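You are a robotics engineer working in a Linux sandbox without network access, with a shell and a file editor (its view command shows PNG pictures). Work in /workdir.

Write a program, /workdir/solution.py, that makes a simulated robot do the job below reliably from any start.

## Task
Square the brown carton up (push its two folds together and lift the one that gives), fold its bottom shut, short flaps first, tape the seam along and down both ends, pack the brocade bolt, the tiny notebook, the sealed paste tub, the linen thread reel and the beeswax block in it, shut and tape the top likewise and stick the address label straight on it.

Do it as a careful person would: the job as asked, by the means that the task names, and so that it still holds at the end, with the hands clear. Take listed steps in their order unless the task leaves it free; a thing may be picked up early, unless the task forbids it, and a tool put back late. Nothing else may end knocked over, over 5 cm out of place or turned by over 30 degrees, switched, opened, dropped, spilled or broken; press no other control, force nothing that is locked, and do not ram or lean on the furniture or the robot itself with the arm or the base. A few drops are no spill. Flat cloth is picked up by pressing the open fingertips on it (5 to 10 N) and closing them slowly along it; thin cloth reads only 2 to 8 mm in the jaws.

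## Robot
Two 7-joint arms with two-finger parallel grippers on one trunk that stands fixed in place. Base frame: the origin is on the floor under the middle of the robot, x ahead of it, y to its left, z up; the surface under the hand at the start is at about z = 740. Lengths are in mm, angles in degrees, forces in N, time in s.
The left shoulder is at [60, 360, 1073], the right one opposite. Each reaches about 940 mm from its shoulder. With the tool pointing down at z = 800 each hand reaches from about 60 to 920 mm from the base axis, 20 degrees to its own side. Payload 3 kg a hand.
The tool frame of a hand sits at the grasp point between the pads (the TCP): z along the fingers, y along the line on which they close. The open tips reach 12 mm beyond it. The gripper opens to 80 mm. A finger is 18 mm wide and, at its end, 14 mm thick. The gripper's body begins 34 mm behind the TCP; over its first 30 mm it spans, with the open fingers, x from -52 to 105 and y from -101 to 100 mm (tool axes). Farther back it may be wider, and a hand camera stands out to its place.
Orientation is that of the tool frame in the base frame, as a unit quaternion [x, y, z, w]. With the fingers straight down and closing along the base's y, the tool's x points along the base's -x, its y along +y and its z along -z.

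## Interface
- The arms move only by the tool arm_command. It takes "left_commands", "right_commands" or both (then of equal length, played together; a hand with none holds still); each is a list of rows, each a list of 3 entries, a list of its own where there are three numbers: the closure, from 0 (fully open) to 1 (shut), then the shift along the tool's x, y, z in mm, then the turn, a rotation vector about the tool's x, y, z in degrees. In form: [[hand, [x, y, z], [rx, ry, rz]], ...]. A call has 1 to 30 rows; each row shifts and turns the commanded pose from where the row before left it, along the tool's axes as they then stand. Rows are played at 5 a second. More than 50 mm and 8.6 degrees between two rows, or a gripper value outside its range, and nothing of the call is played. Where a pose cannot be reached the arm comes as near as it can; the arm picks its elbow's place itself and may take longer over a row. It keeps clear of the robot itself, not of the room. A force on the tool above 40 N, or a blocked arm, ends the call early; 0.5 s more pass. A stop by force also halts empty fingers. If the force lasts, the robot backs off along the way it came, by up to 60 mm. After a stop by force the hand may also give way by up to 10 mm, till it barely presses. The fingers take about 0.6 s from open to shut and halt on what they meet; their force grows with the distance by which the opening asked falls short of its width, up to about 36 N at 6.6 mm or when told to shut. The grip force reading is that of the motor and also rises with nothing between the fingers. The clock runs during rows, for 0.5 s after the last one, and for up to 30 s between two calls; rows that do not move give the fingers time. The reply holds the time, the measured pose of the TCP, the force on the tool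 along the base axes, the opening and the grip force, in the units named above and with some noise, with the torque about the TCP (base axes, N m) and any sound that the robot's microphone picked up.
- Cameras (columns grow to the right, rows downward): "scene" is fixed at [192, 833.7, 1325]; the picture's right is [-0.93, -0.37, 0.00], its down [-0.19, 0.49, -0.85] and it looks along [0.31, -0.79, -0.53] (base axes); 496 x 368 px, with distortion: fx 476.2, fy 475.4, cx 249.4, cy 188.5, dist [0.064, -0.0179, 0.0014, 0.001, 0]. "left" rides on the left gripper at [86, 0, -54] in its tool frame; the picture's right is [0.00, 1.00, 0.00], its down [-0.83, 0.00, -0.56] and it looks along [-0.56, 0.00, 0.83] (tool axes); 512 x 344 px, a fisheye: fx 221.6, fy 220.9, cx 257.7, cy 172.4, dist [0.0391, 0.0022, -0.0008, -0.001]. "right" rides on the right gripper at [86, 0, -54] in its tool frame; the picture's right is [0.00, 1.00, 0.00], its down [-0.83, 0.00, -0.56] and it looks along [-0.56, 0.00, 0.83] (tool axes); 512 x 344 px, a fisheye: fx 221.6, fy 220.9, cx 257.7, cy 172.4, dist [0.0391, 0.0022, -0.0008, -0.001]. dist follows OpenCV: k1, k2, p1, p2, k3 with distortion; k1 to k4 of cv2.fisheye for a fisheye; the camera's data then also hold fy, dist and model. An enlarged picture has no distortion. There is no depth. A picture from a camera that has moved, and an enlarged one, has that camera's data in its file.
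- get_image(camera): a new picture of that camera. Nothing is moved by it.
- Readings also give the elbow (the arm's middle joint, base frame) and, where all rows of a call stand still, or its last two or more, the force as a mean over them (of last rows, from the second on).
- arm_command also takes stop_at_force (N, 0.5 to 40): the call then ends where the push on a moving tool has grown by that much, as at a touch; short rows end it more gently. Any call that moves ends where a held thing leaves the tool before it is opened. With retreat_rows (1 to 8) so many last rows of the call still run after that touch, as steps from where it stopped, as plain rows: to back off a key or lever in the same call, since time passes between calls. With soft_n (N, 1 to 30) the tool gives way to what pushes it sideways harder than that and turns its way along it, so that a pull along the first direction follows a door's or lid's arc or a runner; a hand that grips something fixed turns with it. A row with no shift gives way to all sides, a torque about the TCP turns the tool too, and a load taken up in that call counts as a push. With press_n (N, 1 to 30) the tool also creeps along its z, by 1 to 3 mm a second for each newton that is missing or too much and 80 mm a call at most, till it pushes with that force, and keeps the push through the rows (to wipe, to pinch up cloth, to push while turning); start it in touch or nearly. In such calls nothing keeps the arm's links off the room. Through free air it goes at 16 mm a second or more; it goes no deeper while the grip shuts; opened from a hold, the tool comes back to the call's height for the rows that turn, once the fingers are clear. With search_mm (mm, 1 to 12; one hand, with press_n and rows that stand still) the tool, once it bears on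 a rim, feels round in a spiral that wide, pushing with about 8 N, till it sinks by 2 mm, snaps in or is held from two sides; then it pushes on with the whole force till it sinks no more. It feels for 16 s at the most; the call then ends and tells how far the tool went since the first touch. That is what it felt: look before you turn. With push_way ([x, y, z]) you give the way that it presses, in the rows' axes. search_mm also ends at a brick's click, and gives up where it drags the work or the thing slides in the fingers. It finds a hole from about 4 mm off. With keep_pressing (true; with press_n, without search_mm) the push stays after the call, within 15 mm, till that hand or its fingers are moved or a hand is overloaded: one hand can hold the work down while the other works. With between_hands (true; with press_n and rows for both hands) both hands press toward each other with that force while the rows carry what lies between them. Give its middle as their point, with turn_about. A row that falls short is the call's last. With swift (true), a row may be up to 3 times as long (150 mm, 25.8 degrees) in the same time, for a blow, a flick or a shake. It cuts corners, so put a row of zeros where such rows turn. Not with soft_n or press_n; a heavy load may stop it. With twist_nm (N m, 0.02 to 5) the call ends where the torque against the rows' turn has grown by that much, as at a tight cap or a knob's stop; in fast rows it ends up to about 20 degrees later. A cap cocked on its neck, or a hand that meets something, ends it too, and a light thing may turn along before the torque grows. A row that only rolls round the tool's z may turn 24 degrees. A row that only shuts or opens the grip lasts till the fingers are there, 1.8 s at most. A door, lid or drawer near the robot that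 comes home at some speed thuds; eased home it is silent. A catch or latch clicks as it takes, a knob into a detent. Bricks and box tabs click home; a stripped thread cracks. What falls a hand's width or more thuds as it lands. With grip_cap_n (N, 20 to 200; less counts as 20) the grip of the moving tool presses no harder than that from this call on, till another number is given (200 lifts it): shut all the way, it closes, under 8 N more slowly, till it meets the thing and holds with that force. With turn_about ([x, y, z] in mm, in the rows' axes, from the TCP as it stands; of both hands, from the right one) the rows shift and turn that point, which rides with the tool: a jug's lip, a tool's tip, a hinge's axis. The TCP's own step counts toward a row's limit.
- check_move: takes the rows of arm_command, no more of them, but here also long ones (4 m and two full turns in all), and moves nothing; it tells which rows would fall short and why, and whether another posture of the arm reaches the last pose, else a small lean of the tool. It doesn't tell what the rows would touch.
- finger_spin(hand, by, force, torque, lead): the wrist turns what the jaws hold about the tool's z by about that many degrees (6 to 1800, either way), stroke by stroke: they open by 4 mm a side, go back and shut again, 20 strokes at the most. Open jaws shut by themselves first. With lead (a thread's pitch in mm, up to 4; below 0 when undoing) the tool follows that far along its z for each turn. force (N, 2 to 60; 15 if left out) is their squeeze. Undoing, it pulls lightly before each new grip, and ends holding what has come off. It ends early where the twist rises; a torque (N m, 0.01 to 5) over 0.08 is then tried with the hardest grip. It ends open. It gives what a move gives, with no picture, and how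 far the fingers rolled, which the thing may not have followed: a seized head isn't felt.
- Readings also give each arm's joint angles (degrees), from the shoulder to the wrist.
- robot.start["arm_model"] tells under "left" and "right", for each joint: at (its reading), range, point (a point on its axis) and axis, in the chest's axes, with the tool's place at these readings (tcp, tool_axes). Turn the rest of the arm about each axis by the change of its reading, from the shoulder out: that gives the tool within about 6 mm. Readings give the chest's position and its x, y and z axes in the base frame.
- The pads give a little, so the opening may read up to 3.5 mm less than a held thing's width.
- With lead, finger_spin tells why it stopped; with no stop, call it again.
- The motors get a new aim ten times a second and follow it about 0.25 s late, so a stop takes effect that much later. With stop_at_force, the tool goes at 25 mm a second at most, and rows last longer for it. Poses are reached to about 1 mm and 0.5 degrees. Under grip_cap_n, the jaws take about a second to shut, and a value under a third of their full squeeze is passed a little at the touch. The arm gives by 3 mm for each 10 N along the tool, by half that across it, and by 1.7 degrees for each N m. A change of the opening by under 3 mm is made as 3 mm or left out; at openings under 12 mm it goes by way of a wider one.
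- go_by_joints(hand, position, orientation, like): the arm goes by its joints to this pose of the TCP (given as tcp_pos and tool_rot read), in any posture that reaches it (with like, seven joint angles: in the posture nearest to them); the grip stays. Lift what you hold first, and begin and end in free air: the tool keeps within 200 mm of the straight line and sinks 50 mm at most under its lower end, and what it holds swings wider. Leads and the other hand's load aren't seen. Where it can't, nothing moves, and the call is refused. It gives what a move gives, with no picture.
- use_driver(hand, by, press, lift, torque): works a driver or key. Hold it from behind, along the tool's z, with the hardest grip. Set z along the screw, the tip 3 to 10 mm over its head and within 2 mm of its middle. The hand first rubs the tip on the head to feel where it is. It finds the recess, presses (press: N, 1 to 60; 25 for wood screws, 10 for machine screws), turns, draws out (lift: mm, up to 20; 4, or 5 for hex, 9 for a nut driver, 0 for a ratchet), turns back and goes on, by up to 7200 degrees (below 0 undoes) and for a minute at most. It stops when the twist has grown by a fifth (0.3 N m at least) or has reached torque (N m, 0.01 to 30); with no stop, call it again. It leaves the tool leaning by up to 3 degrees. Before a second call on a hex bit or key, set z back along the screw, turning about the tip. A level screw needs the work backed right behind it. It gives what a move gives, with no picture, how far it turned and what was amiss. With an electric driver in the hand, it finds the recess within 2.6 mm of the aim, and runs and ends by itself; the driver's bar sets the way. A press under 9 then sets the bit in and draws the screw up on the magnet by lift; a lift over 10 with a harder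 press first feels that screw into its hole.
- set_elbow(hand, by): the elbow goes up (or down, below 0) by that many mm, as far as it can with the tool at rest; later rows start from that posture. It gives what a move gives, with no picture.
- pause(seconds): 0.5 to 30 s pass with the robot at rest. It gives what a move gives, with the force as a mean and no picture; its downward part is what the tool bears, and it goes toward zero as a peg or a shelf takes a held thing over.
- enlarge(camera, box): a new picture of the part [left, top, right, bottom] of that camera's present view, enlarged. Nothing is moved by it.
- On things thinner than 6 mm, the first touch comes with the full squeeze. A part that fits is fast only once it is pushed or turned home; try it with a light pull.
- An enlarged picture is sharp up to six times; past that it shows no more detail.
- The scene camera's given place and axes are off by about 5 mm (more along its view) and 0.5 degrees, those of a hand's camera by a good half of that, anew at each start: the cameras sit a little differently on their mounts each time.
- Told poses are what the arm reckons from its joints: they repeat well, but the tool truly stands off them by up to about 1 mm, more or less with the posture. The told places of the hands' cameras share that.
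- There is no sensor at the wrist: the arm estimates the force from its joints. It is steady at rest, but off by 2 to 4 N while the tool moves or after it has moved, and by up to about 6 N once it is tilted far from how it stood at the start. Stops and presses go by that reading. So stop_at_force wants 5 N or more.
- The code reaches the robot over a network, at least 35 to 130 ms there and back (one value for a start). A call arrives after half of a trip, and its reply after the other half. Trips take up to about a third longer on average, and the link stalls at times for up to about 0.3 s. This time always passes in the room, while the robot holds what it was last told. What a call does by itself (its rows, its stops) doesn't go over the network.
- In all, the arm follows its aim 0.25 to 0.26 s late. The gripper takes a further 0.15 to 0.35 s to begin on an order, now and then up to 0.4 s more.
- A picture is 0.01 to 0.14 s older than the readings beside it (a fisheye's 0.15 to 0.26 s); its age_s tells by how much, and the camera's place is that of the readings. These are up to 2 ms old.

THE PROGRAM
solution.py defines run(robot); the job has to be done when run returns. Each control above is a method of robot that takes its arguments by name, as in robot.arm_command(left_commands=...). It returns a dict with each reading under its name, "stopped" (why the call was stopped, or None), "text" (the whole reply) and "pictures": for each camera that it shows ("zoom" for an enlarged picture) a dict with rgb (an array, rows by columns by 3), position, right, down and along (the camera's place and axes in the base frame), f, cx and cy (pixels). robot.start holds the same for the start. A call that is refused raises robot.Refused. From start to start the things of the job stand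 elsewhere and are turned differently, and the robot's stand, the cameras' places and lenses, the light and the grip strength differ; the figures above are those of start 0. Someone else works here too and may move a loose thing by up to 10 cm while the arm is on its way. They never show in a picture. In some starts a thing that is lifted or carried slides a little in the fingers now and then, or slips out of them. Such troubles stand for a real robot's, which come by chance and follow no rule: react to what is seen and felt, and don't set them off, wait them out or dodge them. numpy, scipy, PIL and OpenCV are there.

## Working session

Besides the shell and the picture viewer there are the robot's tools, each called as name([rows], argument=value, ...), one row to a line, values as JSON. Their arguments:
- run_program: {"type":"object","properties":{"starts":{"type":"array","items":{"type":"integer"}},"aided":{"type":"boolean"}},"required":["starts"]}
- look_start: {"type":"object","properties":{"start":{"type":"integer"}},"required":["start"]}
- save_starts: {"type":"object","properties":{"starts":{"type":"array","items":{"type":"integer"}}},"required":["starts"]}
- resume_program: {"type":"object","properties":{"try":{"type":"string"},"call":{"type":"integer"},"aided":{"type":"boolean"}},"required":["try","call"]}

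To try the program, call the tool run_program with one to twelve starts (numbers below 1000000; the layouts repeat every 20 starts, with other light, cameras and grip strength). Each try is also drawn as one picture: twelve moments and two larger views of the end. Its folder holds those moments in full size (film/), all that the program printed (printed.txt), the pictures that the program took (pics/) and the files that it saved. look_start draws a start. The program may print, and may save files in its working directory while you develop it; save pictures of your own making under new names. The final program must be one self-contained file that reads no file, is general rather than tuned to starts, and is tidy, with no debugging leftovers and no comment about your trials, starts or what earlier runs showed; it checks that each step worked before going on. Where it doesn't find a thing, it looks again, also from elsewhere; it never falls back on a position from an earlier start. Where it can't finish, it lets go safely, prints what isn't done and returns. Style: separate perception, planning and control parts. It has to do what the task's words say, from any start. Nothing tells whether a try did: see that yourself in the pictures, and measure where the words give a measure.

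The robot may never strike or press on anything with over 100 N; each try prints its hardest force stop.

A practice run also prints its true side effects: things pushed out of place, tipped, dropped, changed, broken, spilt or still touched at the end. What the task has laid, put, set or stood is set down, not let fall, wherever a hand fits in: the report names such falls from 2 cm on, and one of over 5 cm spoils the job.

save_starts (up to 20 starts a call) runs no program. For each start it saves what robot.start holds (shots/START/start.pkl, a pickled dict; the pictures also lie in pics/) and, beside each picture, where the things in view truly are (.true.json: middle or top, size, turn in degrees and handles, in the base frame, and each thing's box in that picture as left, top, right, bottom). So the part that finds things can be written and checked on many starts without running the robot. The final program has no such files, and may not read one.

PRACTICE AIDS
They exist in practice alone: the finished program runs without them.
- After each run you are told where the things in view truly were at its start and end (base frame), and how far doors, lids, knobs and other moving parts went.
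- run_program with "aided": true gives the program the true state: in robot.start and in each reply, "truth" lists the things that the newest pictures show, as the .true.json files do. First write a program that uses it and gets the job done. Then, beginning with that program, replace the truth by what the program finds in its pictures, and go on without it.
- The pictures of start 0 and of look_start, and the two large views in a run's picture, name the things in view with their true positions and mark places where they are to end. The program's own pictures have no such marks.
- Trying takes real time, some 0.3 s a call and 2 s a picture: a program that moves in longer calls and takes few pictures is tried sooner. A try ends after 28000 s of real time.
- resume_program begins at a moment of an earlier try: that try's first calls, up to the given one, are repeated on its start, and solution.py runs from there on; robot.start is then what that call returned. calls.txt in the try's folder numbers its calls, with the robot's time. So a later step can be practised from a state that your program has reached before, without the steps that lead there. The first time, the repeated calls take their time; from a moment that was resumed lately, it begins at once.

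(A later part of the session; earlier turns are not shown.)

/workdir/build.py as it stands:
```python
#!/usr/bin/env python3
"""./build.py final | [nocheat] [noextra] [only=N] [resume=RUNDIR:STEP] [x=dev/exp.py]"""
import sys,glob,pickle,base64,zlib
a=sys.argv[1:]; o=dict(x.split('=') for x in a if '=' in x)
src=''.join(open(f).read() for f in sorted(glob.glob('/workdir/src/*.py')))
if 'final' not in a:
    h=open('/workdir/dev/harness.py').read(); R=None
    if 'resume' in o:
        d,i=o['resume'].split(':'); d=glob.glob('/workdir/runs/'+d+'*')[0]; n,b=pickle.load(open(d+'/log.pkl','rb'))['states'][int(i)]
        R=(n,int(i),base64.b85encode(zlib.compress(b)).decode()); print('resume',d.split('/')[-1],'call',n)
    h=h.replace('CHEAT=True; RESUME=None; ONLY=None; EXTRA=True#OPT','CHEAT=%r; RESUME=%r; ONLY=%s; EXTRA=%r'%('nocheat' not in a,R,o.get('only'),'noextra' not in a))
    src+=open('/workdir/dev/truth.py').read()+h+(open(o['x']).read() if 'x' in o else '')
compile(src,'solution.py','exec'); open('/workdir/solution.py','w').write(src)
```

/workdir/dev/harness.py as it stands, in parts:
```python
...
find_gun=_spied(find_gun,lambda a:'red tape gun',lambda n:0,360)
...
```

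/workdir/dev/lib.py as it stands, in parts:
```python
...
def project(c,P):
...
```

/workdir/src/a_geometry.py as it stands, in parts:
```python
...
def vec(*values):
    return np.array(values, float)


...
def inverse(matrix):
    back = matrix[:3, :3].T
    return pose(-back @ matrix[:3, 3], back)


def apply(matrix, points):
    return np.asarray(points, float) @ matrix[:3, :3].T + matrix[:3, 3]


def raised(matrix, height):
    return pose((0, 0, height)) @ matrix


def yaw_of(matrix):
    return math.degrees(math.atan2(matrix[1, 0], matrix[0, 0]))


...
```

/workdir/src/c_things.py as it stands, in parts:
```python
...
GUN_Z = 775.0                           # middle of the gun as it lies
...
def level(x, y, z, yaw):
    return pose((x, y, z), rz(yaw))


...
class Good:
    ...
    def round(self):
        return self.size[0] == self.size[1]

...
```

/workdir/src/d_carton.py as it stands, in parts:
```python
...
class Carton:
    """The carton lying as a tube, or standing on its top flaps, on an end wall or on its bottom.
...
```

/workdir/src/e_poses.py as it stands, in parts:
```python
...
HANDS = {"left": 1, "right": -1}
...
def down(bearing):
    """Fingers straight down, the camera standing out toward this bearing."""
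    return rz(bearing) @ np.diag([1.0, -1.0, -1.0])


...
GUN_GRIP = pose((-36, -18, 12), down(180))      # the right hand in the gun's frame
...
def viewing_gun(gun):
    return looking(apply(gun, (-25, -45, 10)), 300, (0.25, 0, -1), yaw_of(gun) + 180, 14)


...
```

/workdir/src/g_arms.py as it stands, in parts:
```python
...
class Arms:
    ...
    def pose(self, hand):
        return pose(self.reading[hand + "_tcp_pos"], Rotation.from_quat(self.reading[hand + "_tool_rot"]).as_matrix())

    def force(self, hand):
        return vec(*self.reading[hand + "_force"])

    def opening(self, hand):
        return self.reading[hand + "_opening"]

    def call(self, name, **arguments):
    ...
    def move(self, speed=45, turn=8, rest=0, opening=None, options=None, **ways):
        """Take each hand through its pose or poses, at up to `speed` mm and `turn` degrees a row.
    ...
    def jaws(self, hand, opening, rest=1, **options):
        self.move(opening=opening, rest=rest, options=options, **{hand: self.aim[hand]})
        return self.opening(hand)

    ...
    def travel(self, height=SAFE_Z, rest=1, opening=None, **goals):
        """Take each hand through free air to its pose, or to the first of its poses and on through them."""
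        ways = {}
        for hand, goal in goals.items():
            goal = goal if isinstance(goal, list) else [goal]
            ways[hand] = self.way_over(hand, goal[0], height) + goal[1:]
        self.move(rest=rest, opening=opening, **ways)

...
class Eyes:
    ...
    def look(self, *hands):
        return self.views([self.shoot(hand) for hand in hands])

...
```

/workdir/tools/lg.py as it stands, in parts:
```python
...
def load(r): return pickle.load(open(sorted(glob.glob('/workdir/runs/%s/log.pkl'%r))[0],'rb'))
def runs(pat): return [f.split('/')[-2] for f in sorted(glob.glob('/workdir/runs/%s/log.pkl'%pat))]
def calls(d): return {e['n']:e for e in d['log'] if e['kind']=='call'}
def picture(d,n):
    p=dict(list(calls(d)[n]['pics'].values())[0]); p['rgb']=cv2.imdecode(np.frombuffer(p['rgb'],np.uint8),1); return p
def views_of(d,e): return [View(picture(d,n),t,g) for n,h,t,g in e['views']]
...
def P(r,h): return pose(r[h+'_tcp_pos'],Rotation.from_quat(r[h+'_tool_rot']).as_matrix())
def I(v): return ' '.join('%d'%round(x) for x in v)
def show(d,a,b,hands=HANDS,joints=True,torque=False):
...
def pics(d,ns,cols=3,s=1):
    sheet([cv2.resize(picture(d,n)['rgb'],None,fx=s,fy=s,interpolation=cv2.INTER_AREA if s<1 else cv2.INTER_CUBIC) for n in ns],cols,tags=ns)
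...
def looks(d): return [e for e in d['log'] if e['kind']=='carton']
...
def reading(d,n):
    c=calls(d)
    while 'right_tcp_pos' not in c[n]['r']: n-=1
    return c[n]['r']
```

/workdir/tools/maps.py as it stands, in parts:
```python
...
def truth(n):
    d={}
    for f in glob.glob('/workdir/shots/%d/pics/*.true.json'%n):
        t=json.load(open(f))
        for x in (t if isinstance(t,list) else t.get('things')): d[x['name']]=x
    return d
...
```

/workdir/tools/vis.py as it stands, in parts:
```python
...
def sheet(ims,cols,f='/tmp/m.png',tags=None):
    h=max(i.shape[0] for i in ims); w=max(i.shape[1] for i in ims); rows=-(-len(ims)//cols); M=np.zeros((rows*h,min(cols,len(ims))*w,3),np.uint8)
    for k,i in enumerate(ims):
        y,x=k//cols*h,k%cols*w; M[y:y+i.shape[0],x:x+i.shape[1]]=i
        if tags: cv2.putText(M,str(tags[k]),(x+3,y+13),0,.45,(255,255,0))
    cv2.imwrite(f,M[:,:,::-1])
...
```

View /tmp/m.png

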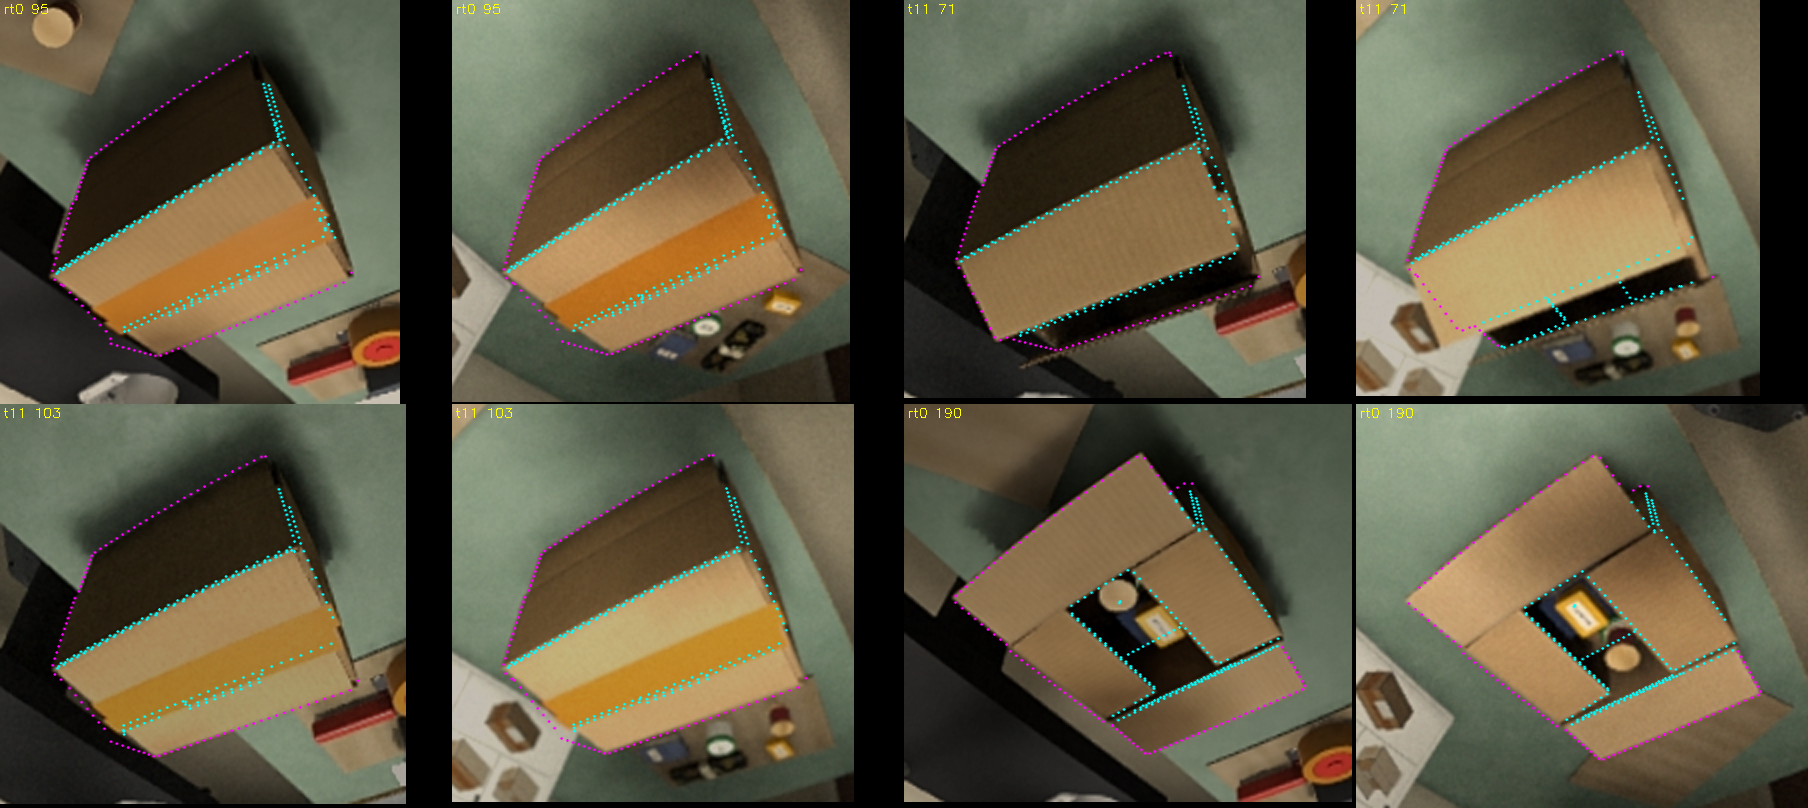

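```bash
cd /workdir; cat > /tmp/a.py <<'E'
exec(open('/workdir/tools/lg.py').read())
d=load('053_start14')
show(d,63,82,joints=False,torque=True)
c=calls(d)
for n in range(63,82):
    for t in c[n]['truth']:
        if t['name']=='red tape gun' :
            r=reading(d,n); G=P(r,'right')@inverse(GUN_GRIP)
            print(n,np.round(apply(inverse(G),t['centre']),1),t['yaw'],t['tilt'],round(yaw_of(G),1),[k for k in t if k not in('name','centre','yaw','tilt')])
print(c[70]['truth'][0]); print([ (n,list(c[n]['pics'])) for n in range(63,82)])
E
python3 /tmp/a.py; ls runs/053_start14 runs/053_start14/film; cat runs/053_start14/printed.txt | head -30
```

```text
    STEP 5 tape its bottom
#64 t170 |L 471 -4 1001 e(0 -1 1;0) F(-1 0 1) o80.0 M(0.05 -0.09 0.04) |R 607 -171 1149 e(1 0 0;0) F(-3 0 0) o79.5 M(-0.13 -0.26 -0.14) 
#65 t172 |L 472 -4 931 e(2 -2 8;0) F(-1 1 18) o78.6 M(0.00 0.04 0.09) 
#66 t177 |R 619 -366 1014 e(0 0 0;0) F(-4 1 1) o59.7 M(-0.11 -0.26 0.02) 
#68 t181 |R 599 -343 822 e(-1 1 0;0) F(-4 1 0) o59.7 M(0.03 -0.18 0.07) 
#69 t183 |R 599 -343 787 e(-1 1 0;0) F(-3 3 1) o59.7 M(-0.31 -0.13 0.06) 
#70 t184 |R 598 -343 788 e(-1 1 1;0) F(-3 3 1) o22.0 M(-0.47 -0.29 0.08) 
#71 t191 |R 794 -72 1109 e(1 -1 1;0) F(-4 -1 -2) o22.0 M(-0.43 -0.34 -0.78) 
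#72 t193 |R 784 -29 1009 e(0 0 0;0) F(-4 -1 -3) o22.0 M(-0.46 -0.24 -0.67) 
#73 t194 |R 768 -29 1010 e(2 -1 1;1) F(1 -2 -2) o22.3 M(-0.53 -0.83 -0.88) 
#74 t196 |R 767 -28 1055 e(1 0 0;1) F(-1 0 -3) o22.6 M(-0.54 -0.79 -1.01) 
#75 t200 |R 684 -24 1112 e(1 0 1;0) F(-4 0 0) o22.0 M(-0.63 -0.25 -0.80) 
#76 t202 |R 657 -23 1105 e(0 0 2;0) F(-4 0 0) o22.0 M(-0.33 -0.10 -0.78) 
    withdraw
#78 t204 |L 471 -3 1061 e(1 0 1;0) F(-2 0 -2) o80.0 M(0.17 -0.18 -0.13) 
#79 t208 |R 606 -308 1045 e(7 36 233;14) F(-4 1 0) o0.0 M(-0.19 -0.15 -0.14) heard: thud
#80 t213 |L 646 138 1150 e(0 0 1;0) F(-3 1 0) o80.0 M(0.01 -0.27 0.03) |R 445 -150 1149 e(1 0 0;0) F(-3 1 1) o0.0 M(-0.24 -0.23 -0.10) 
    carton in no known state, rms 55
68 [  0.5  -0.3 -35. ] 3.0 0 3.4 ['size', 'foot_top_z', 'handles']
69 [ 0.4 -0.5 -0.2] 3.0 0 3.3 ['size', 'foot_top_z', 'handles']
70 [ 0.8 -0.5 -0.5] 3.0 0 3.3 ['size', 'foot_top_z', 'handles']
71 [-3.5 -1.1 -9.5] 148.0 102 177.4 ['size', 'foot_top_z', 'handles']
72 [-2.9 -0.7 -9.4] 149.0 102 177.5 ['size', 'foot_top_z', 'handles']
73 [-3.4 -0.5 -9.1] 146.0 102 177.1 ['size', 'foot_top_z', 'handles']
74 [-3.5  0.6 -9.6] 147.0 101 177.5 ['size', 'foot_top_z', 'handles']
75 [-2.5 -0.7 -9.1] 88.0 102 -136.1 ['size', 'foot_top_z', 'handles']
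76 [-2.9 -0.8 -9.6] 89.0 103 133.7 ['size', 'foot_top_z', 'handles']
77 [-2.9 -0.8 -9.6] 89.0 103 133.7 ['size', 'foot_top_z', 'handles']
78 [-2.9 -0.2 -9.6] 90.0 103 141.8 ['size', 'foot_top_z', 'handles']
{'name': 'brown carton', 'centre': [539.0, -83.0, 866.0], 'size': [220.0, 101.0, 4.0], 'yaw': -2.0, 'tilt': 90, 'foot_top_z': [816.0, 917.0]}
[(63, ['right']), (64, []), (65, []), (66, []), (67, ['right']), (68, []), (69, []), (70, []), (71, []), (72, []), (73, []), (74, []), (75, []), (76, []), (77, ['scene']), (78, []), (79, []), (80, []), (81, ['left'])]
runs/053_start14:
calls.txt
film
film.png
log.pkl
pics
printed.txt
solution.py

runs/053_start14/film:
00_0s.png
01_24s.png
02_52s.png
03_71s.png
04_92s.png
05_113s.png
06_134s.png
07_160s.png
08_191s.png
09_213s.png
10_253s.png
11_274s.png
Trouble while trying to tape its bottom: no tape ran off the roll at the far end
   (call 76)
Trouble while withdrawing the right hand: stopped in row 15 (right hand): the held thing left the tool; the commanded pose is now the measured one
  #82 carton in no known state, rms 55
  #85 carton in no known state, rms 55
  #88 carton in no known state, rms 54
Trouble while trying to tape its bottom: the carton is not to be seen in a known state
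   (call 88)
Trouble while withdrawing the right hand: stopped in row 23 (right hand): the force on the tool passed its limit at 52 N (the readings are from after the stop); the commanded pose is now the measured one
  #94 carton in no known state, rms 54
  #97 carton in no known state, rms 54
  #100 carton in no known state, rms 55
Trouble while trying to tape its bottom: the carton is not to be seen in a known state
   (call 100)
Trouble while withdrawing the right hand: stopped in row 23 (right hand): the force on the tool passed its limit at 50 N (the readings are from after the stop); the commanded pose is now the measured one
FAILED step 5 tape its bottom
clock 273 real 455
```

```bash
cd /workdir; cat > /tmp/a.py <<'E'
exec(open('/workdir/tools/lg.py').read())
for r in runs('053_*'):
    d=load(r); c=calls(d); out=[]
    for n,e in c.items():
        if 'right_opening' in e['r'] and 20<e['r']['right_opening']<25 and e['r']['right_grasp_force']>10:
            for t in e['truth']:
                if t['name']=='red tape gun':
                    G=P(e['r'],'right')@inverse(GUN_GRIP); out.append((n,I(apply(inverse(G),t['centre'])),t['tilt'],round(e['r']['right_grasp_force'])))
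    print(r,out[:5])
d=load('053_start14')
ims=[cv2.imread('/workdir/runs/053_start14/film/'+f)[:,:,::-1] for f in ('08_191s.png','09_213s.png')]
ims.insert(1,picture(d,77)['rgb']); sheet([cv2.resize(i,(640,480)) for i in ims],3)
E
python3 /tmp/a.py
```

```text
053_start0 [(70, '0 -1 -1', 0, 36), (71, '0 0 0', 90, 36), (72, '-1 0 -1', 90, 36), (73, '0 1 -1', 90, 36), (74, '-1 1 -1', 90, 36)]
053_start11 [(78, '-2 -1 0', 0, 26), (79, '-1 0 -1', 93, 26), (80, '-1 0 -1', 93, 26), (81, '-2 0 -1', 93, 26), (82, '-2 1 -1', 92, 26)]
053_start14 [(70, '1 -1 0', 0, 23), (71, '-3 -1 -10', 102, 23), (72, '-3 -1 -9', 102, 24), (73, '-3 0 -9', 102, 23), (74, '-3 1 -10', 101, 23)]
053_start3 [(73, '-1 -1 0', 0, 28), (74, '1 -1 0', 90, 29), (75, '1 -2 0', 90, 28), (76, '1 0 0', 90, 28), (77, '0 1 0', 90, 28)]
053_start8 [(79, '-1 0 -1', 0, 27), (80, '0 -2 -2', 90, 27), (81, '0 -1 -3', 90, 27), (82, '-1 1 -2', 90, 27), (83, '0 1 -2', 90, 27)]
053_start9 []
```

View /tmp/m.png

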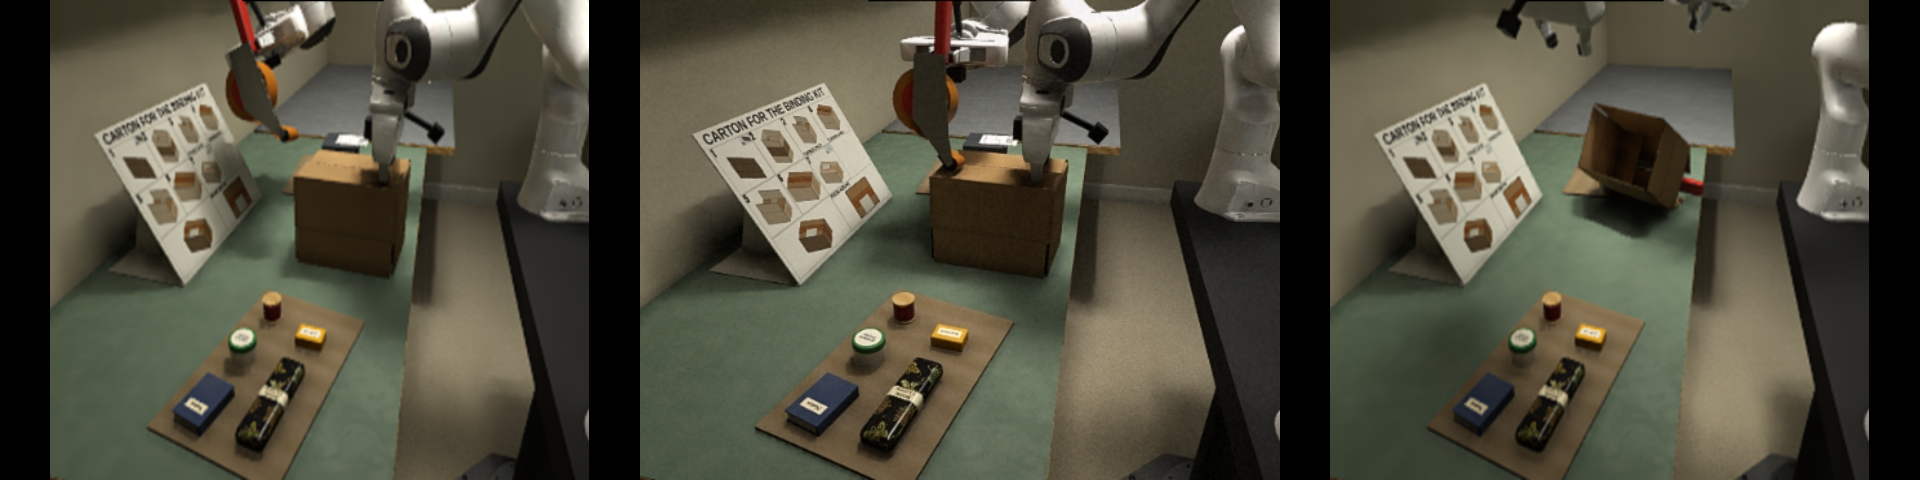

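```bash
cd /workdir; cat > dev/e33.py <<'E'
def experiment(job):
    a=job.arms
    a.travel(opening={"right":60},right=viewing_gun(job.room.gun),left=pose((450,300,1100),down(150)))
    gun=find_gun(job.eyes.look("right"))
    def tell(tag,grip):
        t=SPY.truth['red tape gun']; G=a.pose('right')@inverse(grip)
        print(tag,SPY.n,apply(inverse(G),t['centre']),t['tilt'],t['yaw'],'o%.1f'%a.opening('right'),a.force('right'),np.array(a.reading['right_torque'])*100)
    def test(gun,x,z,shift=0):
        grip=pose((x,-18,z),down(180)); g=gun@grip
        a.move(right=raised(g,40),opening=44)
        print('down',a.move(right=g,options={"stop_at_force":12}))
        a.jaws('right',0); tell('shut %d %d'%(x,z),grip); a.call('get_image',camera='right')
        a.move(right=raised(g,40),speed=20,rest=1); tell(' up',grip)
        a.call('pause',seconds=3); tell(' 3s',grip); a.call('get_image',camera='right')
        g2=gun@pose((0,shift,0))@grip
        a.move(right=[raised(g2,40),raised(g2,.5)],speed=15,rest=1)
        a.jaws('right',44,2)
        t=SPY.truth['red tape gun']; return level(*t['centre'][:2],GUN_Z,t['yaw'])
    gun=test(gun,-36,12)
    gun=test(gun,-31,12,30)
    gun=test(gun,-32,0)
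    gun=test(gun,-36,0)
    gun=test(gun,-32,-5)
    gun=test(gun,-32,5)
    a.move(right=raised(a.aim['right'],100))
E
./build.py resume=053_start14:5 x=dev/e33.py
```

```text
resume 053_start14 call 63
```

resume_program(try="053_start14", call=63, aided=true)

```text
start 14: the program ran to its end; ended at 253 s after 57 calls; force stops 0; side effects: none; picture: runs/054_start14/film.png
truly, at the start (base frame, mm): brown carton middle [612.0, 36.0, 742.0], turned -122.0 degrees; brocade bolt middle [586.0, 439.0, 758.0], turned -9.0 degrees; brown carton inside top [575.0, 60.0, 818.0], turned -122.0 degrees; tiny notebook middle [688.0, 465.0, 755.0], turned -15.0 degrees; sealed paste tub middle [667.0, 362.0, 765.0], turned -11.0 degrees; linen thread reel middle [651.0, 258.0, 765.0], turned -11.0 degrees; beeswax block middle [563.0, 301.0, 756.0], turned -3.0 degrees; address label middle [632.0, -477.0, 821.0], turned -87.0 degrees; brown carton back top flap middle [607.0, -138.0, 751.0], turned to 0.0 degrees (shut 90.0, open 0.0); brown carton left bottom flap middle [559.0, 111.0, 748.0], turned to 0.0 degrees (shut 90.0, open 0.0); red tape gun middle [634.0, -323.0, 775.0], turned 3.0 degrees; goods board middle [617.0, 367.0, 743.0], turned -11.0 degrees; brown carton front bottom flap middle [537.0, 83.0, 742.0], turned to 0.0 degrees (shut 90.0, open 0.0); brown carton back wall middle [532.0, -91.0, 751.0], turned to 178.0 degrees (shut 90.0, open 0.0); brown carton front top flap middle [687.0, -12.0, 742.0], turned to 0.0 degrees (shut 90.0, open 0.0); brown carton left wall middle [631.0, 65.0, 748.0], turned to 2.0 degrees (shut 90.0, open 0.0)
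truly, at the end (base frame, mm): brown carton middle [539.0, -83.0, 866.0], turned -2.0 degrees; brocade bolt middle [586.0, 440.0, 758.0], turned -9.0 degrees; brown carton inside top [542.0, -6.0, 911.0], turned -2.0 degrees; tiny notebook middle [688.0, 465.0, 755.0], turned -15.0 degrees; sealed paste tub middle [667.0, 362.0, 765.0], turned -11.0 degrees; linen thread reel middle [652.0, 258.0, 765.0], turned -11.0 degrees; beeswax block middle [563.0, 301.0, 756.0], turned -3.0 degrees; address label middle [632.0, -477.0, 821.0], turned -87.0 degrees; red tape gun middle [634.0, -292.0, 775.0], turned 3.0 degrees; taping board middle [640.0, -398.0, 743.0], turned -87.0 degrees; label feeder middle [665.0, -475.0, 783.0], turned -87.0 degrees; brown carton front top flap middle [539.0, -82.0, 778.0], turned to 0.5 degrees (shut 90.0, open 0.0); brown carton front bottom flap middle [540.0, -55.0, 943.0], turned to 47.4 degrees (shut 90.0, open 0.0); brown carton right wall middle [657.0, -11.0, 866.0], turned to 87.4 degrees (shut 90.0, open 0.0); brown carton back bottom flap middle [551.0, 41.0, 941.0], turned to 50.8 degrees (shut 90.0, open 0.0); brown carton right top flap middle [657.0, -11.0, 782.0], turned to -0.0 degrees (shut 90.0, open 0.0)
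truly, parts that move: brown carton back top flap turns from 90 (shut) to 0 (open) degrees: 0 at the start, -0.1 to 0.9 on the way, 0.9 at the end; brown carton left bottom flap turns from 90 (shut) to 0 (open) degrees: 0 at the start, 0 to 152.3 on the way, 96 at the end; brown carton front bottom flap turns from 90 (shut) to 0 (open) degrees: 0 at the start, -0.2 to 85.2 on the way, 47.4 at the end; brown carton back wall turns from 90 (shut) to 0 (open) degrees: 178 at the start, 47.7 to 178 on the way, 92.6 at the end; brown carton front top flap turns from 90 (shut) to 0 (open) degrees: 0 at the start, 0 to 1.2 on the way, 0.5 at the end; brown carton left wall turns from 90 (shut) to 0 (open) degrees: 2 at the start, 2 to 132.3 on the way, 87.4 at the end; brown carton back bottom flap turns from 90 (shut) to 0 (open) degrees: 0 at the start, 0 to 90.5 on the way, 50.8 at the end; brown carton right bottom flap turns from 90 (shut) to 0 (open) degrees: -0 at the start, -0 to 157.3 on the way, 96.9 at the end
down True
shut -36 12 68 [-0.3 -0.5 -0.1] 0 3.0 o22.0 [-4.   1.2  1.8] [-11.  -5.   8.]
 up 70 [-1.9 -0.2 -3.2] 5 3.0 o22.0 [-3.7  1.6 -3.4] [-22.   0.  -7.]
 3s 71 [-1.9 -0.1 -3. ] 6 3.0 o22.0 [-2.7  0.5 -4.3] [-12.   9.  -7.]
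down True
shut -31 12 77 [ 1.8 -0.7  0. ] 0 3.0 o22.0 [-3.3  2.   1.6] [-34.  -4.   6.]
 up 79 [ 1.3 -0.5  0.3] 1 3.0 o22.0 [-2.5  1.6 -1.9] [-33.  17.  -6.]
 3s 80 [ 1.3 -0.5 -0.6] 1 3.0 o22.0 [-2.5  1.6 -2. ] [-35.  18.  -7.]
down True
shut -32 0 86 [ 0.3 -0.4  0.1] 0 3.0 o22.0 [-2.6  0.8  0.8] [-22.   1.   8.]
 up 88 [ 0.6 -0.6  0.1] 0 3.0 o22.0 [-3.6  0.3 -2.7] [-20.  -6.  11.]
 3s 89 [ 0.7 -0.6 -0.4] 0 3.0 o22.0 [-3.8  0.7 -3.3] [-25.  -5.  13.]
down True
shut -36 0 95 [ 0.6 -0.8  0. ] 0 3.0 o22.0 [-1.   1.4  0.2] [-25. -28.   1.]
 up 97 [ 0.  -0.7 -0.4] 1 3.0 o22.0 [-2.2  2.1 -4.3] [-39.  14.  -3.]
 3s 98 [ 0.5  0.4 -0.2] 0 3.0 o22.0 [-2.9  1.  -3.7] [-29.   4.  -5.]
down True
shut -32 -5 104 [ 0.9 -0.4 -0.1] 0 3.0 o22.0 [-3.6  2.3  1.4] [-20. -35.  18.]
 up 106 [ 1.2 -0.6  0.5] 0 3.0 o22.0 [-4.5  1.  -2.8] [-15. -14.  -3.]
 3s 107 [ 1.2 -0.6  0.6] 1 3.0 o22.0 [-3.6  0.8 -2.8] [-17.  -3.  -4.]
down True
shut -32 5 113 [ 0.4 -0.5  0.1] 0 3.0 o22.0 [-1.9  0.3 -0.5] [ 1.  2. -2.]
 up 115 [ 0.8 -0.5  0.4] 0 3.0 o22.0 [-2.2  0.6 -3.1] [-18.  17.  -4.]
 3s 116 [ 0.7 -0.5  0.2] 0 3.0 o22.0 [-3.   0.7 -3. ] [-16.   9.  -2.]
clock 253 real 128
```

```bash
cd /workdir; cat > /tmp/a.py <<'E'
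exec(open('/workdir/tools/lg.py').read())
d=load('054_*'); c=calls(d); print([n for n in c if c[n]['pics']])
pics(d,[69,72,87,90],2,1.6)
E
python3 /tmp/a.py
```

```text
[65, 69, 72, 78, 81, 87, 90, 96, 99, 105, 108, 114, 117]
```

View /tmp/m.png

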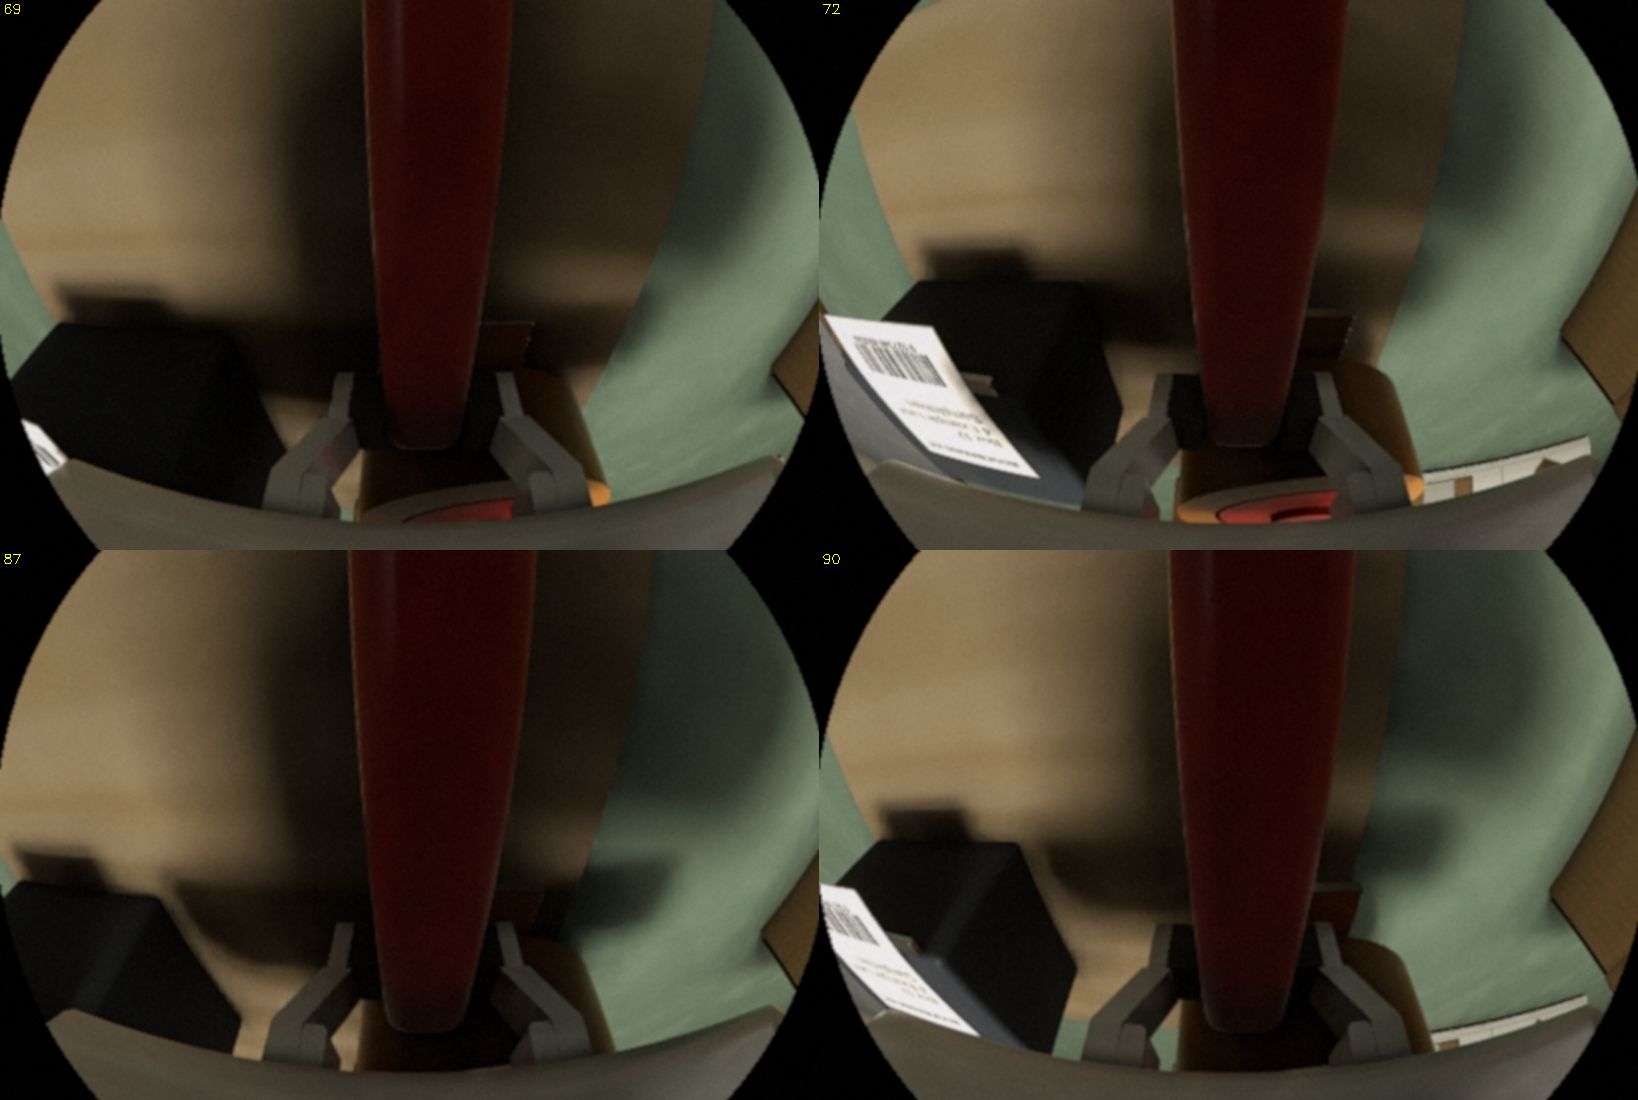

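```bash
cd /workdir; cat > /tmp/a.py <<'E'
exec(open('/workdir/tools/lg.py').read())
d=load('053_start0')
show(d,71,93,['right'],joints=False,torque=True)
show(d,208,226,['right'],joints=False,torque=True)
c=calls(d); print([(n,list(c[n]['pics'])) for n in range(208,max(c)) if c[n]['pics']])
e=[e for e in looks(d) if e['n']==233][0]; k=Carton(**e['got'])
ims=[]
for v in views_of(d,e):
    p=v.project(k.middle).astype(int); ims.append(cv2.resize(np.uint8(np.clip(v.rgb,0,255))[max(0,p[1]-100):p[1]+100,p[0]-110:p[0]+110],None,fx=3,fy=3,interpolation=cv2.INTER_CUBIC))
sheet(ims,2)
E
python3 /tmp/a.py
```

```text
#71 t193 |R 731 5 1097 e(2 1 0;0) F(-2 -2 -4) o21.8 M(-0.25 -0.20 -0.25) 
#72 t195 |R 713 20 1010 e(1 1 1;0) F(-1 -2 -2) o21.8 M(-0.34 -0.10 0.00) 
#73 t196 |R 697 18 1011 e(3 -1 2;2) F(6 -1 -3) o22.1 M(-0.24 -1.10 -0.30) 
#74 t198 |R 697 18 1056 e(3 -1 1;2) F(6 -2 -4) o22.1 M(-0.20 -1.09 -0.23) heard: rip
#75 t202 |R 612 19 1111 e(1 1 1;0) F(0 -3 -4) o21.8 M(-0.17 -0.03 -0.14) heard: rip
#76 t204 |R 586 18 1108 e(1 1 4;0) F(1 -1 7) o21.8 M(-0.41 0.00 -0.01) heard: rip
#77 t209 
#78 t210 
#79 t215 |R 349 14 1110 e(1 1 3;0) F(0 -1 4) o21.8 M(-0.10 -0.25 0.06) heard: rip, rip, rip
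#80 t219 |R 206 11 1033 e(1 1 2;0) F(0 -2 -1) o21.8 M(-0.59 0.05 0.05) 
#81 t221 |R 217 12 1031 e(-2 2 2;2) F(-10 -1 -3) o22.1 M(-0.33 0.96 -0.16) heard: rip
#82 t223 |R 217 12 979 e(-1 2 2;1) F(-6 -1 -1) o22.1 M(-0.49 0.95 0.05) heard: rip
#83 t225 |R 236 12 997 e(0 1 2;1) F(-5 -2 -3) o22.1 M(-0.37 0.77 -0.11) 
#84 t226 |R 248 12 1006 e(0 1 1;1) F(-6 -2 -4) o22.1 M(-0.25 0.81 -0.25) 
#85 t228 |R 258 12 1014 e(-1 1 2;1) F(-6 0 -1) o22.1 M(-0.42 0.73 -0.19) heard: snap
#86 t229 |R 236 12 1014 e(1 1 2;0) F(0 -1 -3) o21.8 M(-0.32 0.28 -0.05) 
#87 t233 |R 510 -234 1198 e(0 0 2;0) F(0 -1 -2) o21.8 M(-0.48 0.07 -0.13) 
#88 t235 
#89 t240 |R 476 -423 814 e(1 1 2;0) F(1 1 -3) o21.8 M(-0.12 0.39 -0.04) 
#90 t242 |R 475 -424 789 e(0 1 1;0) F(1 -1 -4) o21.8 M(0.17 0.28 0.12) 
#91 t243 |R 475 -423 789 e(0 2 1;0) F(1 -1 -2) o55.0 M(0.13 0.13 0.09) 
#92 t245 |R 476 -423 909 e(1 1 2;0) F(0 -2 -1) o55.0 M(0.19 -0.02 -0.12) 
#93 t250 |R 373 -116 1151 e(1 1 2;0) F(0 -2 -1) o55.0 M(0.25 -0.14 0.06) 
#208 t541 |R 541 -108 982 e(1 1 2;0) F(0 0 0) o0.0 M(0.04 -0.06 0.08) 
#209 t544 |R 544 -35 859 e(2 3 11;1) F(-4 3 24) o0.0 M(0.09 0.06 0.11) 
#210 t549 
#211 t551 |R 540 -127 983 e(1 1 2;0) F(0 0 2) o0.0 M(-0.02 0.10 -0.03) 
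#212 t558 |R 494 -449 1061 e(0 0 1;0) F(0 0 -1) o59.5 M(0.05 0.17 -0.05) 
#213 t560 |R 494 -448 1015 e(0 1 2;0) F(0 0 0) o59.5 M(0.16 0.09 0.08) 
#215 t564 |R 476 -424 823 e(0 0 1;0) F(0 0 0) o59.5 M(0.04 0.04 0.06) 
#216 t566 |R 477 -424 788 e(1 0 2;0) F(1 -1 -1) o59.5 M(0.17 0.12 0.08) 
#217 t568 |R 476 -424 789 e(0 0 2;0) F(1 -1 -1) o21.8 M(0.16 0.12 0.03) 
#218 t574 |R 715 -41 1036 e(1 0 3;0) F(-2 -2 -2) o21.8 M(-0.39 -0.04 0.05) 
#219 t576 |R 704 2 938 e(1 1 2;0) F(-2 -2 -3) o21.8 M(-0.27 -0.09 -0.05) 
#220 t578 |R 688 2 939 e(4 0 3;2) F(6 -1 -4) o21.8 M(-0.05 -1.10 -0.14) heard: rip
#221 t579 |R 687 1 984 e(3 -1 3;2) F(5 -2 -5) o22.1 M(-0.19 -0.89 -0.12) heard: snap, rip
#222 t583 |R 602 4 1038 e(0 0 2;0) F(-1 -1 -3) o21.8 M(-0.28 0.03 -0.08) heard: rip
#223 t585 |R 576 6 1033 e(1 1 3;0) F(2 -1 4) o21.8 M(-0.18 0.21 0.17) heard: rip
    withdraw
#225 t588 
#226 t594 |R 476 -424 813 e(0 1 1;0) F(0 0 -5) o21.8 M(0.03 0.27 0.10) heard: snap
[(214, ['right']), (224, ['scene']), (232, ['left']), (233, ['right']), (236, ['scene'])]
```

View /tmp/m.png

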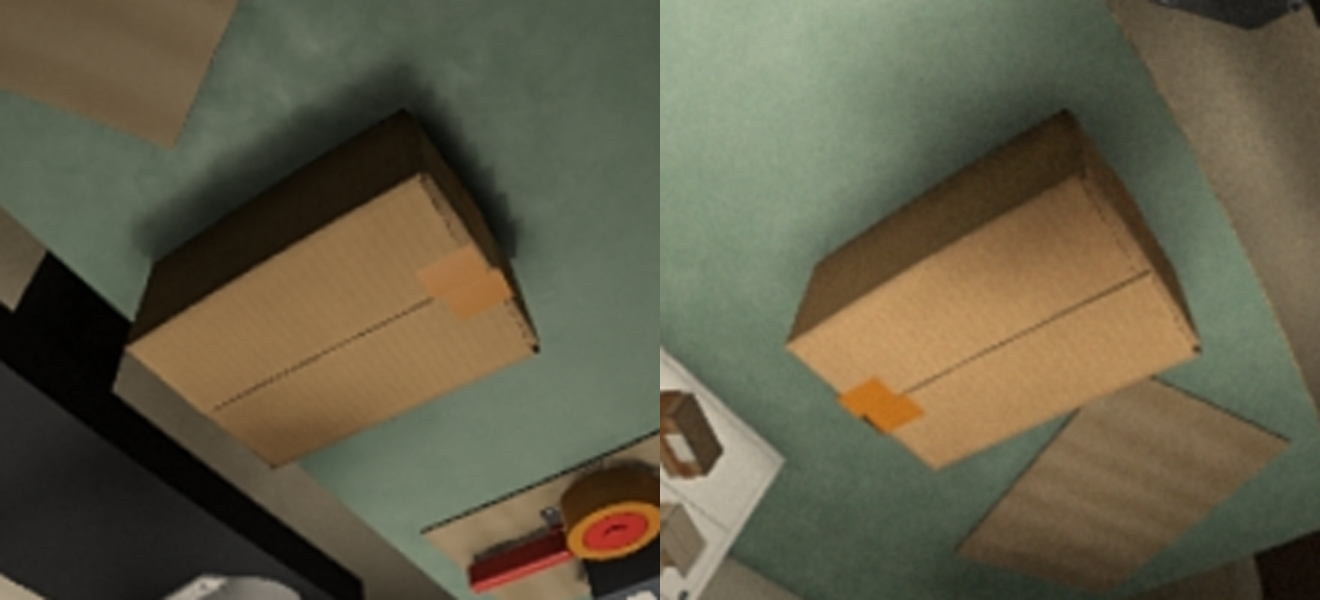

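```bash
cd /workdir; cat > /tmp/a.py <<'E'
exec(open('/workdir/tools/lg.py').read())
for r in ('053_start0','053_start3'):
    d=load(r); print(r)
    for i,(n,_) in d['states'].items():
        if n==0: continue
        x=reading(d,n); print(' ',i,n,'L',I(x['left_joint angles']),'e',I(x['left_elbow']),'| R',I(x['right_joint angles']),'e',I(x['right_elbow']))
for r in ('053_start8','053_start3','053_start11'):
    print(r); print(open('/workdir/runs/%s/printed.txt'%r).read()[:900])
E
python3 /tmp/a.py
```

```text
053_start0
  1 17 L -29 -10 31 136 6 57 -2 e 95 331 1396 | R 30 -6 8 145 -18 31 -110 e 94 -328 1396
  2 32 L -7 1 25 107 15 77 -111 e 144 335 1388 | R 40 -43 -6 151 1 57 -20 e -53 -469 1359
  3 41 L 0 0 14 107 19 81 -115 e 141 340 1389 | R 42 -43 -5 152 4 52 -19 e -51 -469 1360
  4 49 L 0 0 14 107 19 81 -115 e 141 340 1389 | R 29 -43 6 151 14 53 -27 e -79 -428 1361
  5 63 L 1 2 13 105 18 81 -115 e 150 340 1386 | R 30 -41 4 150 13 52 -27 e -69 -427 1365
  6 97 L 17 2 -3 105 19 82 -115 e 149 338 1387 | R 72 -48 -31 149 -23 55 1 e 42 -550 1338
  7 106 L 19 0 -5 107 18 80 -115 e 139 340 1389 | R 77 -51 -34 149 -28 59 6 e 59 -568 1325
  8 115 L 29 -1 -13 109 14 77 -113 e 135 340 1390 | R 41 -40 -4 149 2 58 -18 e -40 -456 1369
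  9 122 L -10 -2 26 110 14 76 -114 e 131 336 1391 | R 35 -40 2 149 6 58 -21 e -54 -438 1369
  10 133 L 8 8 31 119 -5 54 42 e 170 302 1375 | R 35 -40 2 149 6 58 -21 e -54 -438 1369
  11 152 L 5 3 35 125 -2 52 41 e 138 305 1385 | R 35 -42 1 145 6 63 -21 e -63 -444 1364
  12 162 L 3 1 36 126 -13 64 -44 e 127 307 1388 | R 35 -42 1 145 6 63 -21 e -63 -444 1364
  13 172 L -9 4 50 125 -4 52 43 e 143 309 1385 | R 35 -42 1 145 6 63 -21 e -63 -444 1364
  14 183 L -10 -6 45 133 6 51 -58 e 93 306 1393 | R 35 -42 1 145 6 63 -21 e -63 -444 1364
  15 198 L -28 -2 44 110 15 77 -114 e 130 333 1391 | R 40 -40 -2 149 3 57 -19 e -46 -452 1368
053_start3
  1 17 L -29 -2 13 129 -1 58 -16 e 130 378 1392 | R 30 12 19 121 -25 40 -96 e 170 -266 1365
  2 32 L -21 5 25 102 11 82 -124 e 169 365 1381 | R 44 -18 1 133 4 50 -12 e 44 -375 1399
  3 41 L -14 -7 16 114 19 84 -127 e 105 348 1396 | R 38 -32 12 144 11 48 -12 e -27 -408 1384
  4 49 L -14 -7 16 114 19 84 -127 e 105 348 1396 | R 23 -34 25 143 22 50 -20 e -62 -373 1376
  5 63 L -86 38 106 112 -17 84 -97 e 152 531 1335 | R 22 -33 25 142 22 50 -20 e -56 -368 1378
  6 100 L -77 61 110 111 -36 94 -82 e 194 598 1252 | R 35 -30 15 142 13 47 -13 e -24 -393 1387
  7 109 L -75 65 112 112 -40 96 -78 e 204 606 1233 | R 34 -32 15 144 14 49 -14 e -35 -398 1383
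  8 118 L -76 64 112 114 -43 94 -78 e 198 603 1241 | R 37 -29 13 141 9 53 -10 e -19 -397 1388
  9 125 L -78 61 112 115 -40 93 -80 e 189 600 1254 | R 30 -30 19 141 14 54 -14 e -34 -382 1385
  10 135 L -78 18 109 134 -21 54 46 e 151 412 1382 | R 30 -30 19 141 14 54 -14 e -33 -382 1385
  11 145 L -96 18 130 141 -18 52 47 e 118 415 1390 | R 30 -30 19 141 14 54 -14 e -33 -382 1385
  12 167 L -86 27 120 140 -37 70 -32 e 138 460 1374 | R 30 -33 18 138 14 60 -14 e -44 -390 1381
  13 177 L -96 17 129 140 -17 52 46 e 119 412 1390 | R 30 -33 18 138 14 60 -14 e -44 -390 1381
  14 188 L -91 36 119 145 -36 60 -35 e 129 514 1353 | R 30 -33 18 138 14 60 -14 e -44 -390 1381
053_start8
Trouble while trying to tape its bottom: the left hand fell short
   (call 66)
Trouble while withdrawing the left hand: the left hand fell short
Trouble while trying to tape its top: the left hand fell short
   (call 200)
Trouble while withdrawing the left hand: the left hand fell short
Trouble while trying to tape its top: the left hand fell short
   (call 209)
Trouble while withdrawing the left hand: the left hand fell short
Trouble while trying to tape its top: the left hand fell short
   (call 218)
Trouble while withdrawing the left hand: the left hand fell short
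FAILED step 15 tape its top
clock 572 real 884

053_start3
Trouble while trying to pack the sealed paste tub: stopped in row 4 (left hand): the held thing left the tool; the commanded pose is now the measured one
   (call 151)
Trouble while trying to fold its top shut: stopped in row 9 (left hand): the force on the tool passed its limit at 58 N (the readings are from after the stop); the commanded pose is now the measured one
   (call 198)
Trouble while trying to fold its top shut: stopped in row 11 (left hand): the force on the tool passed its limit at 40 N (the readings are from after the stop); the commanded pose is now the measured one
   (call 206)
Trouble while trying to fold its top shut: stopped in row 11 (left hand): the force on the tool passed its limit at 42 N (the readings are from after the stop); the commanded pose is now the measured one
   (call 214)
FAILED step 14 fold its top shut
clock 553 real 860

053_start11
Trouble while trying to tape its bottom: stopped in row 7 (left hand): the force on the tool passed its limit at 44 N (the readings are from after the stop); the commanded pose is now the measured one
   (call 65)
Trouble while trying to pack the brocade bolt: the fingers met something on their way down
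   (call 134)
Trouble while withdrawing the left hand: the left hand fell short
Trouble while trying to pack the brocade bolt: the left hand fell short
   (call 138)
Trouble while withdrawing the left hand: the left hand fell short
Trouble while trying to pack the brocade bolt: the left hand fell short
   (call 142)
Trouble while withdrawing the left hand: the left hand fell short
FAILED step 9 pack the brocade bolt
clock 377 real 597
```

```bash
cd /workdir; cat > /tmp/a.py <<'E'
exec(open('/workdir/tools/lg.py').read())
def over(hand,P_):
    l=apply(inverse(P_),vec(60,360*HANDS[hand],1073)); return math.hypot(math.hypot(*l[:2])-88,l[2]+207)
d=load('053_start8'); show(d,199,204); c=calls(d); print(c[200]['heard'],c[202]['heard'])
d=load('053_start11'); c=calls(d); show(d,131,138,['left']); print([round(over('left',P(reading(d,n),'left'))) for n in range(131,139)]); print(c[136]['heard'])
d=load('053_start9'); c=calls(d); show(d,28,33,['left']); print([round(over('left',P(reading(d,n),'left'))) for n in range(28,34)])
for r in runs('053_*'):
    d=load(r); print(r,[max((round(over(h,P(e['r'],h))),n) for n,e in calls(d).items() if 'left_tcp_pos' in e['r']) for h in HANDS])
E
python3 /tmp/a.py
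```

```text
#199 t517 |R 577 -6 859 e(0 5 12;1) F(-3 5 17) o0.0 q[24 28 10 118 41 25 -182] 
#200 t520 |L 424 58 895 e(0 6 47;0) F(-1 2 2) o79.9 q[-55 -58 93 136 69 66 -8] 
    withdraw
#202 t522 |L 424 59 910 e(0 0 -150;0) F(0 0 0) o79.9 q[-54 -58 91 137 67 66 -8] 
#203 t525 |R 576 -26 1063 e(0 0 3;0) F(0 2 -2) o0.0 q[22 6 7 116 28 47 -166] 
#204 t531 |L 604 196 1138 e(2 1 -1;0) F(-1 0 1) o79.9 q[-43 8 58 103 7 78 -111] |R 397 -97 1141 e(0 0 2;0) F(1 2 -2) o0.0 q[16 -33 18 142 18 57 -31] 
[] []
#131 t362 |L 772 516 860 e(0 1 -1;0) F(-1 -2 3) o72.1 q[-13 61 4 51 -9 84 -14] 
#133 t364 |L 774 517 795 e(0 1 -1;0) F(1 -2 2) o72.1 q[-13 68 4 48 -9 80 -14] 
#134 t366 |L 775 517 781 e(1 1 10;0) F(0 0 3) o72.1 q[-13 70 4 47 -9 80 -14] 
    withdraw
#136 t368 |L 783 516 948 e(-2 0 -112;0) F(-1 0 1) o72.1 q[-12 68 4 26 -8 103 -16] 
#137 t370 
#138 t371 |L 780 516 958 e(6 0 97;0) F(0 -1 0) o72.1 q[-10 64 -3 32 -3 100 -17] 
    withdraw
[703, 703, 707, 708, 708, 720, 720, 719]
[]
#28 t73 
#29 t76 
#30 t80 |L 768 166 1138 e(-6 7 -4;2) F(1 -1 -1) o0.0 q[2 54 30 28 -10 105 -104] 
    withdraw
#32 t81 |L 768 168 1141 e(-5 -6 -31;0) F(0 -2 0) o0.0 q[2 54 30 27 -10 105 -104] 
#33 t82 
[498, 498, 719, 719, 719, 719]
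053_start0 [(600, 50), (606, 71)]
053_start11 [(720, 142), (674, 28)]
053_start14 [(683, 33), (643, 71)]
053_start3 [(617, 130), (625, 74)]
053_start8 [(644, 136), (634, 80)]
053_start9 [(720, 37), (641, 6)]
```

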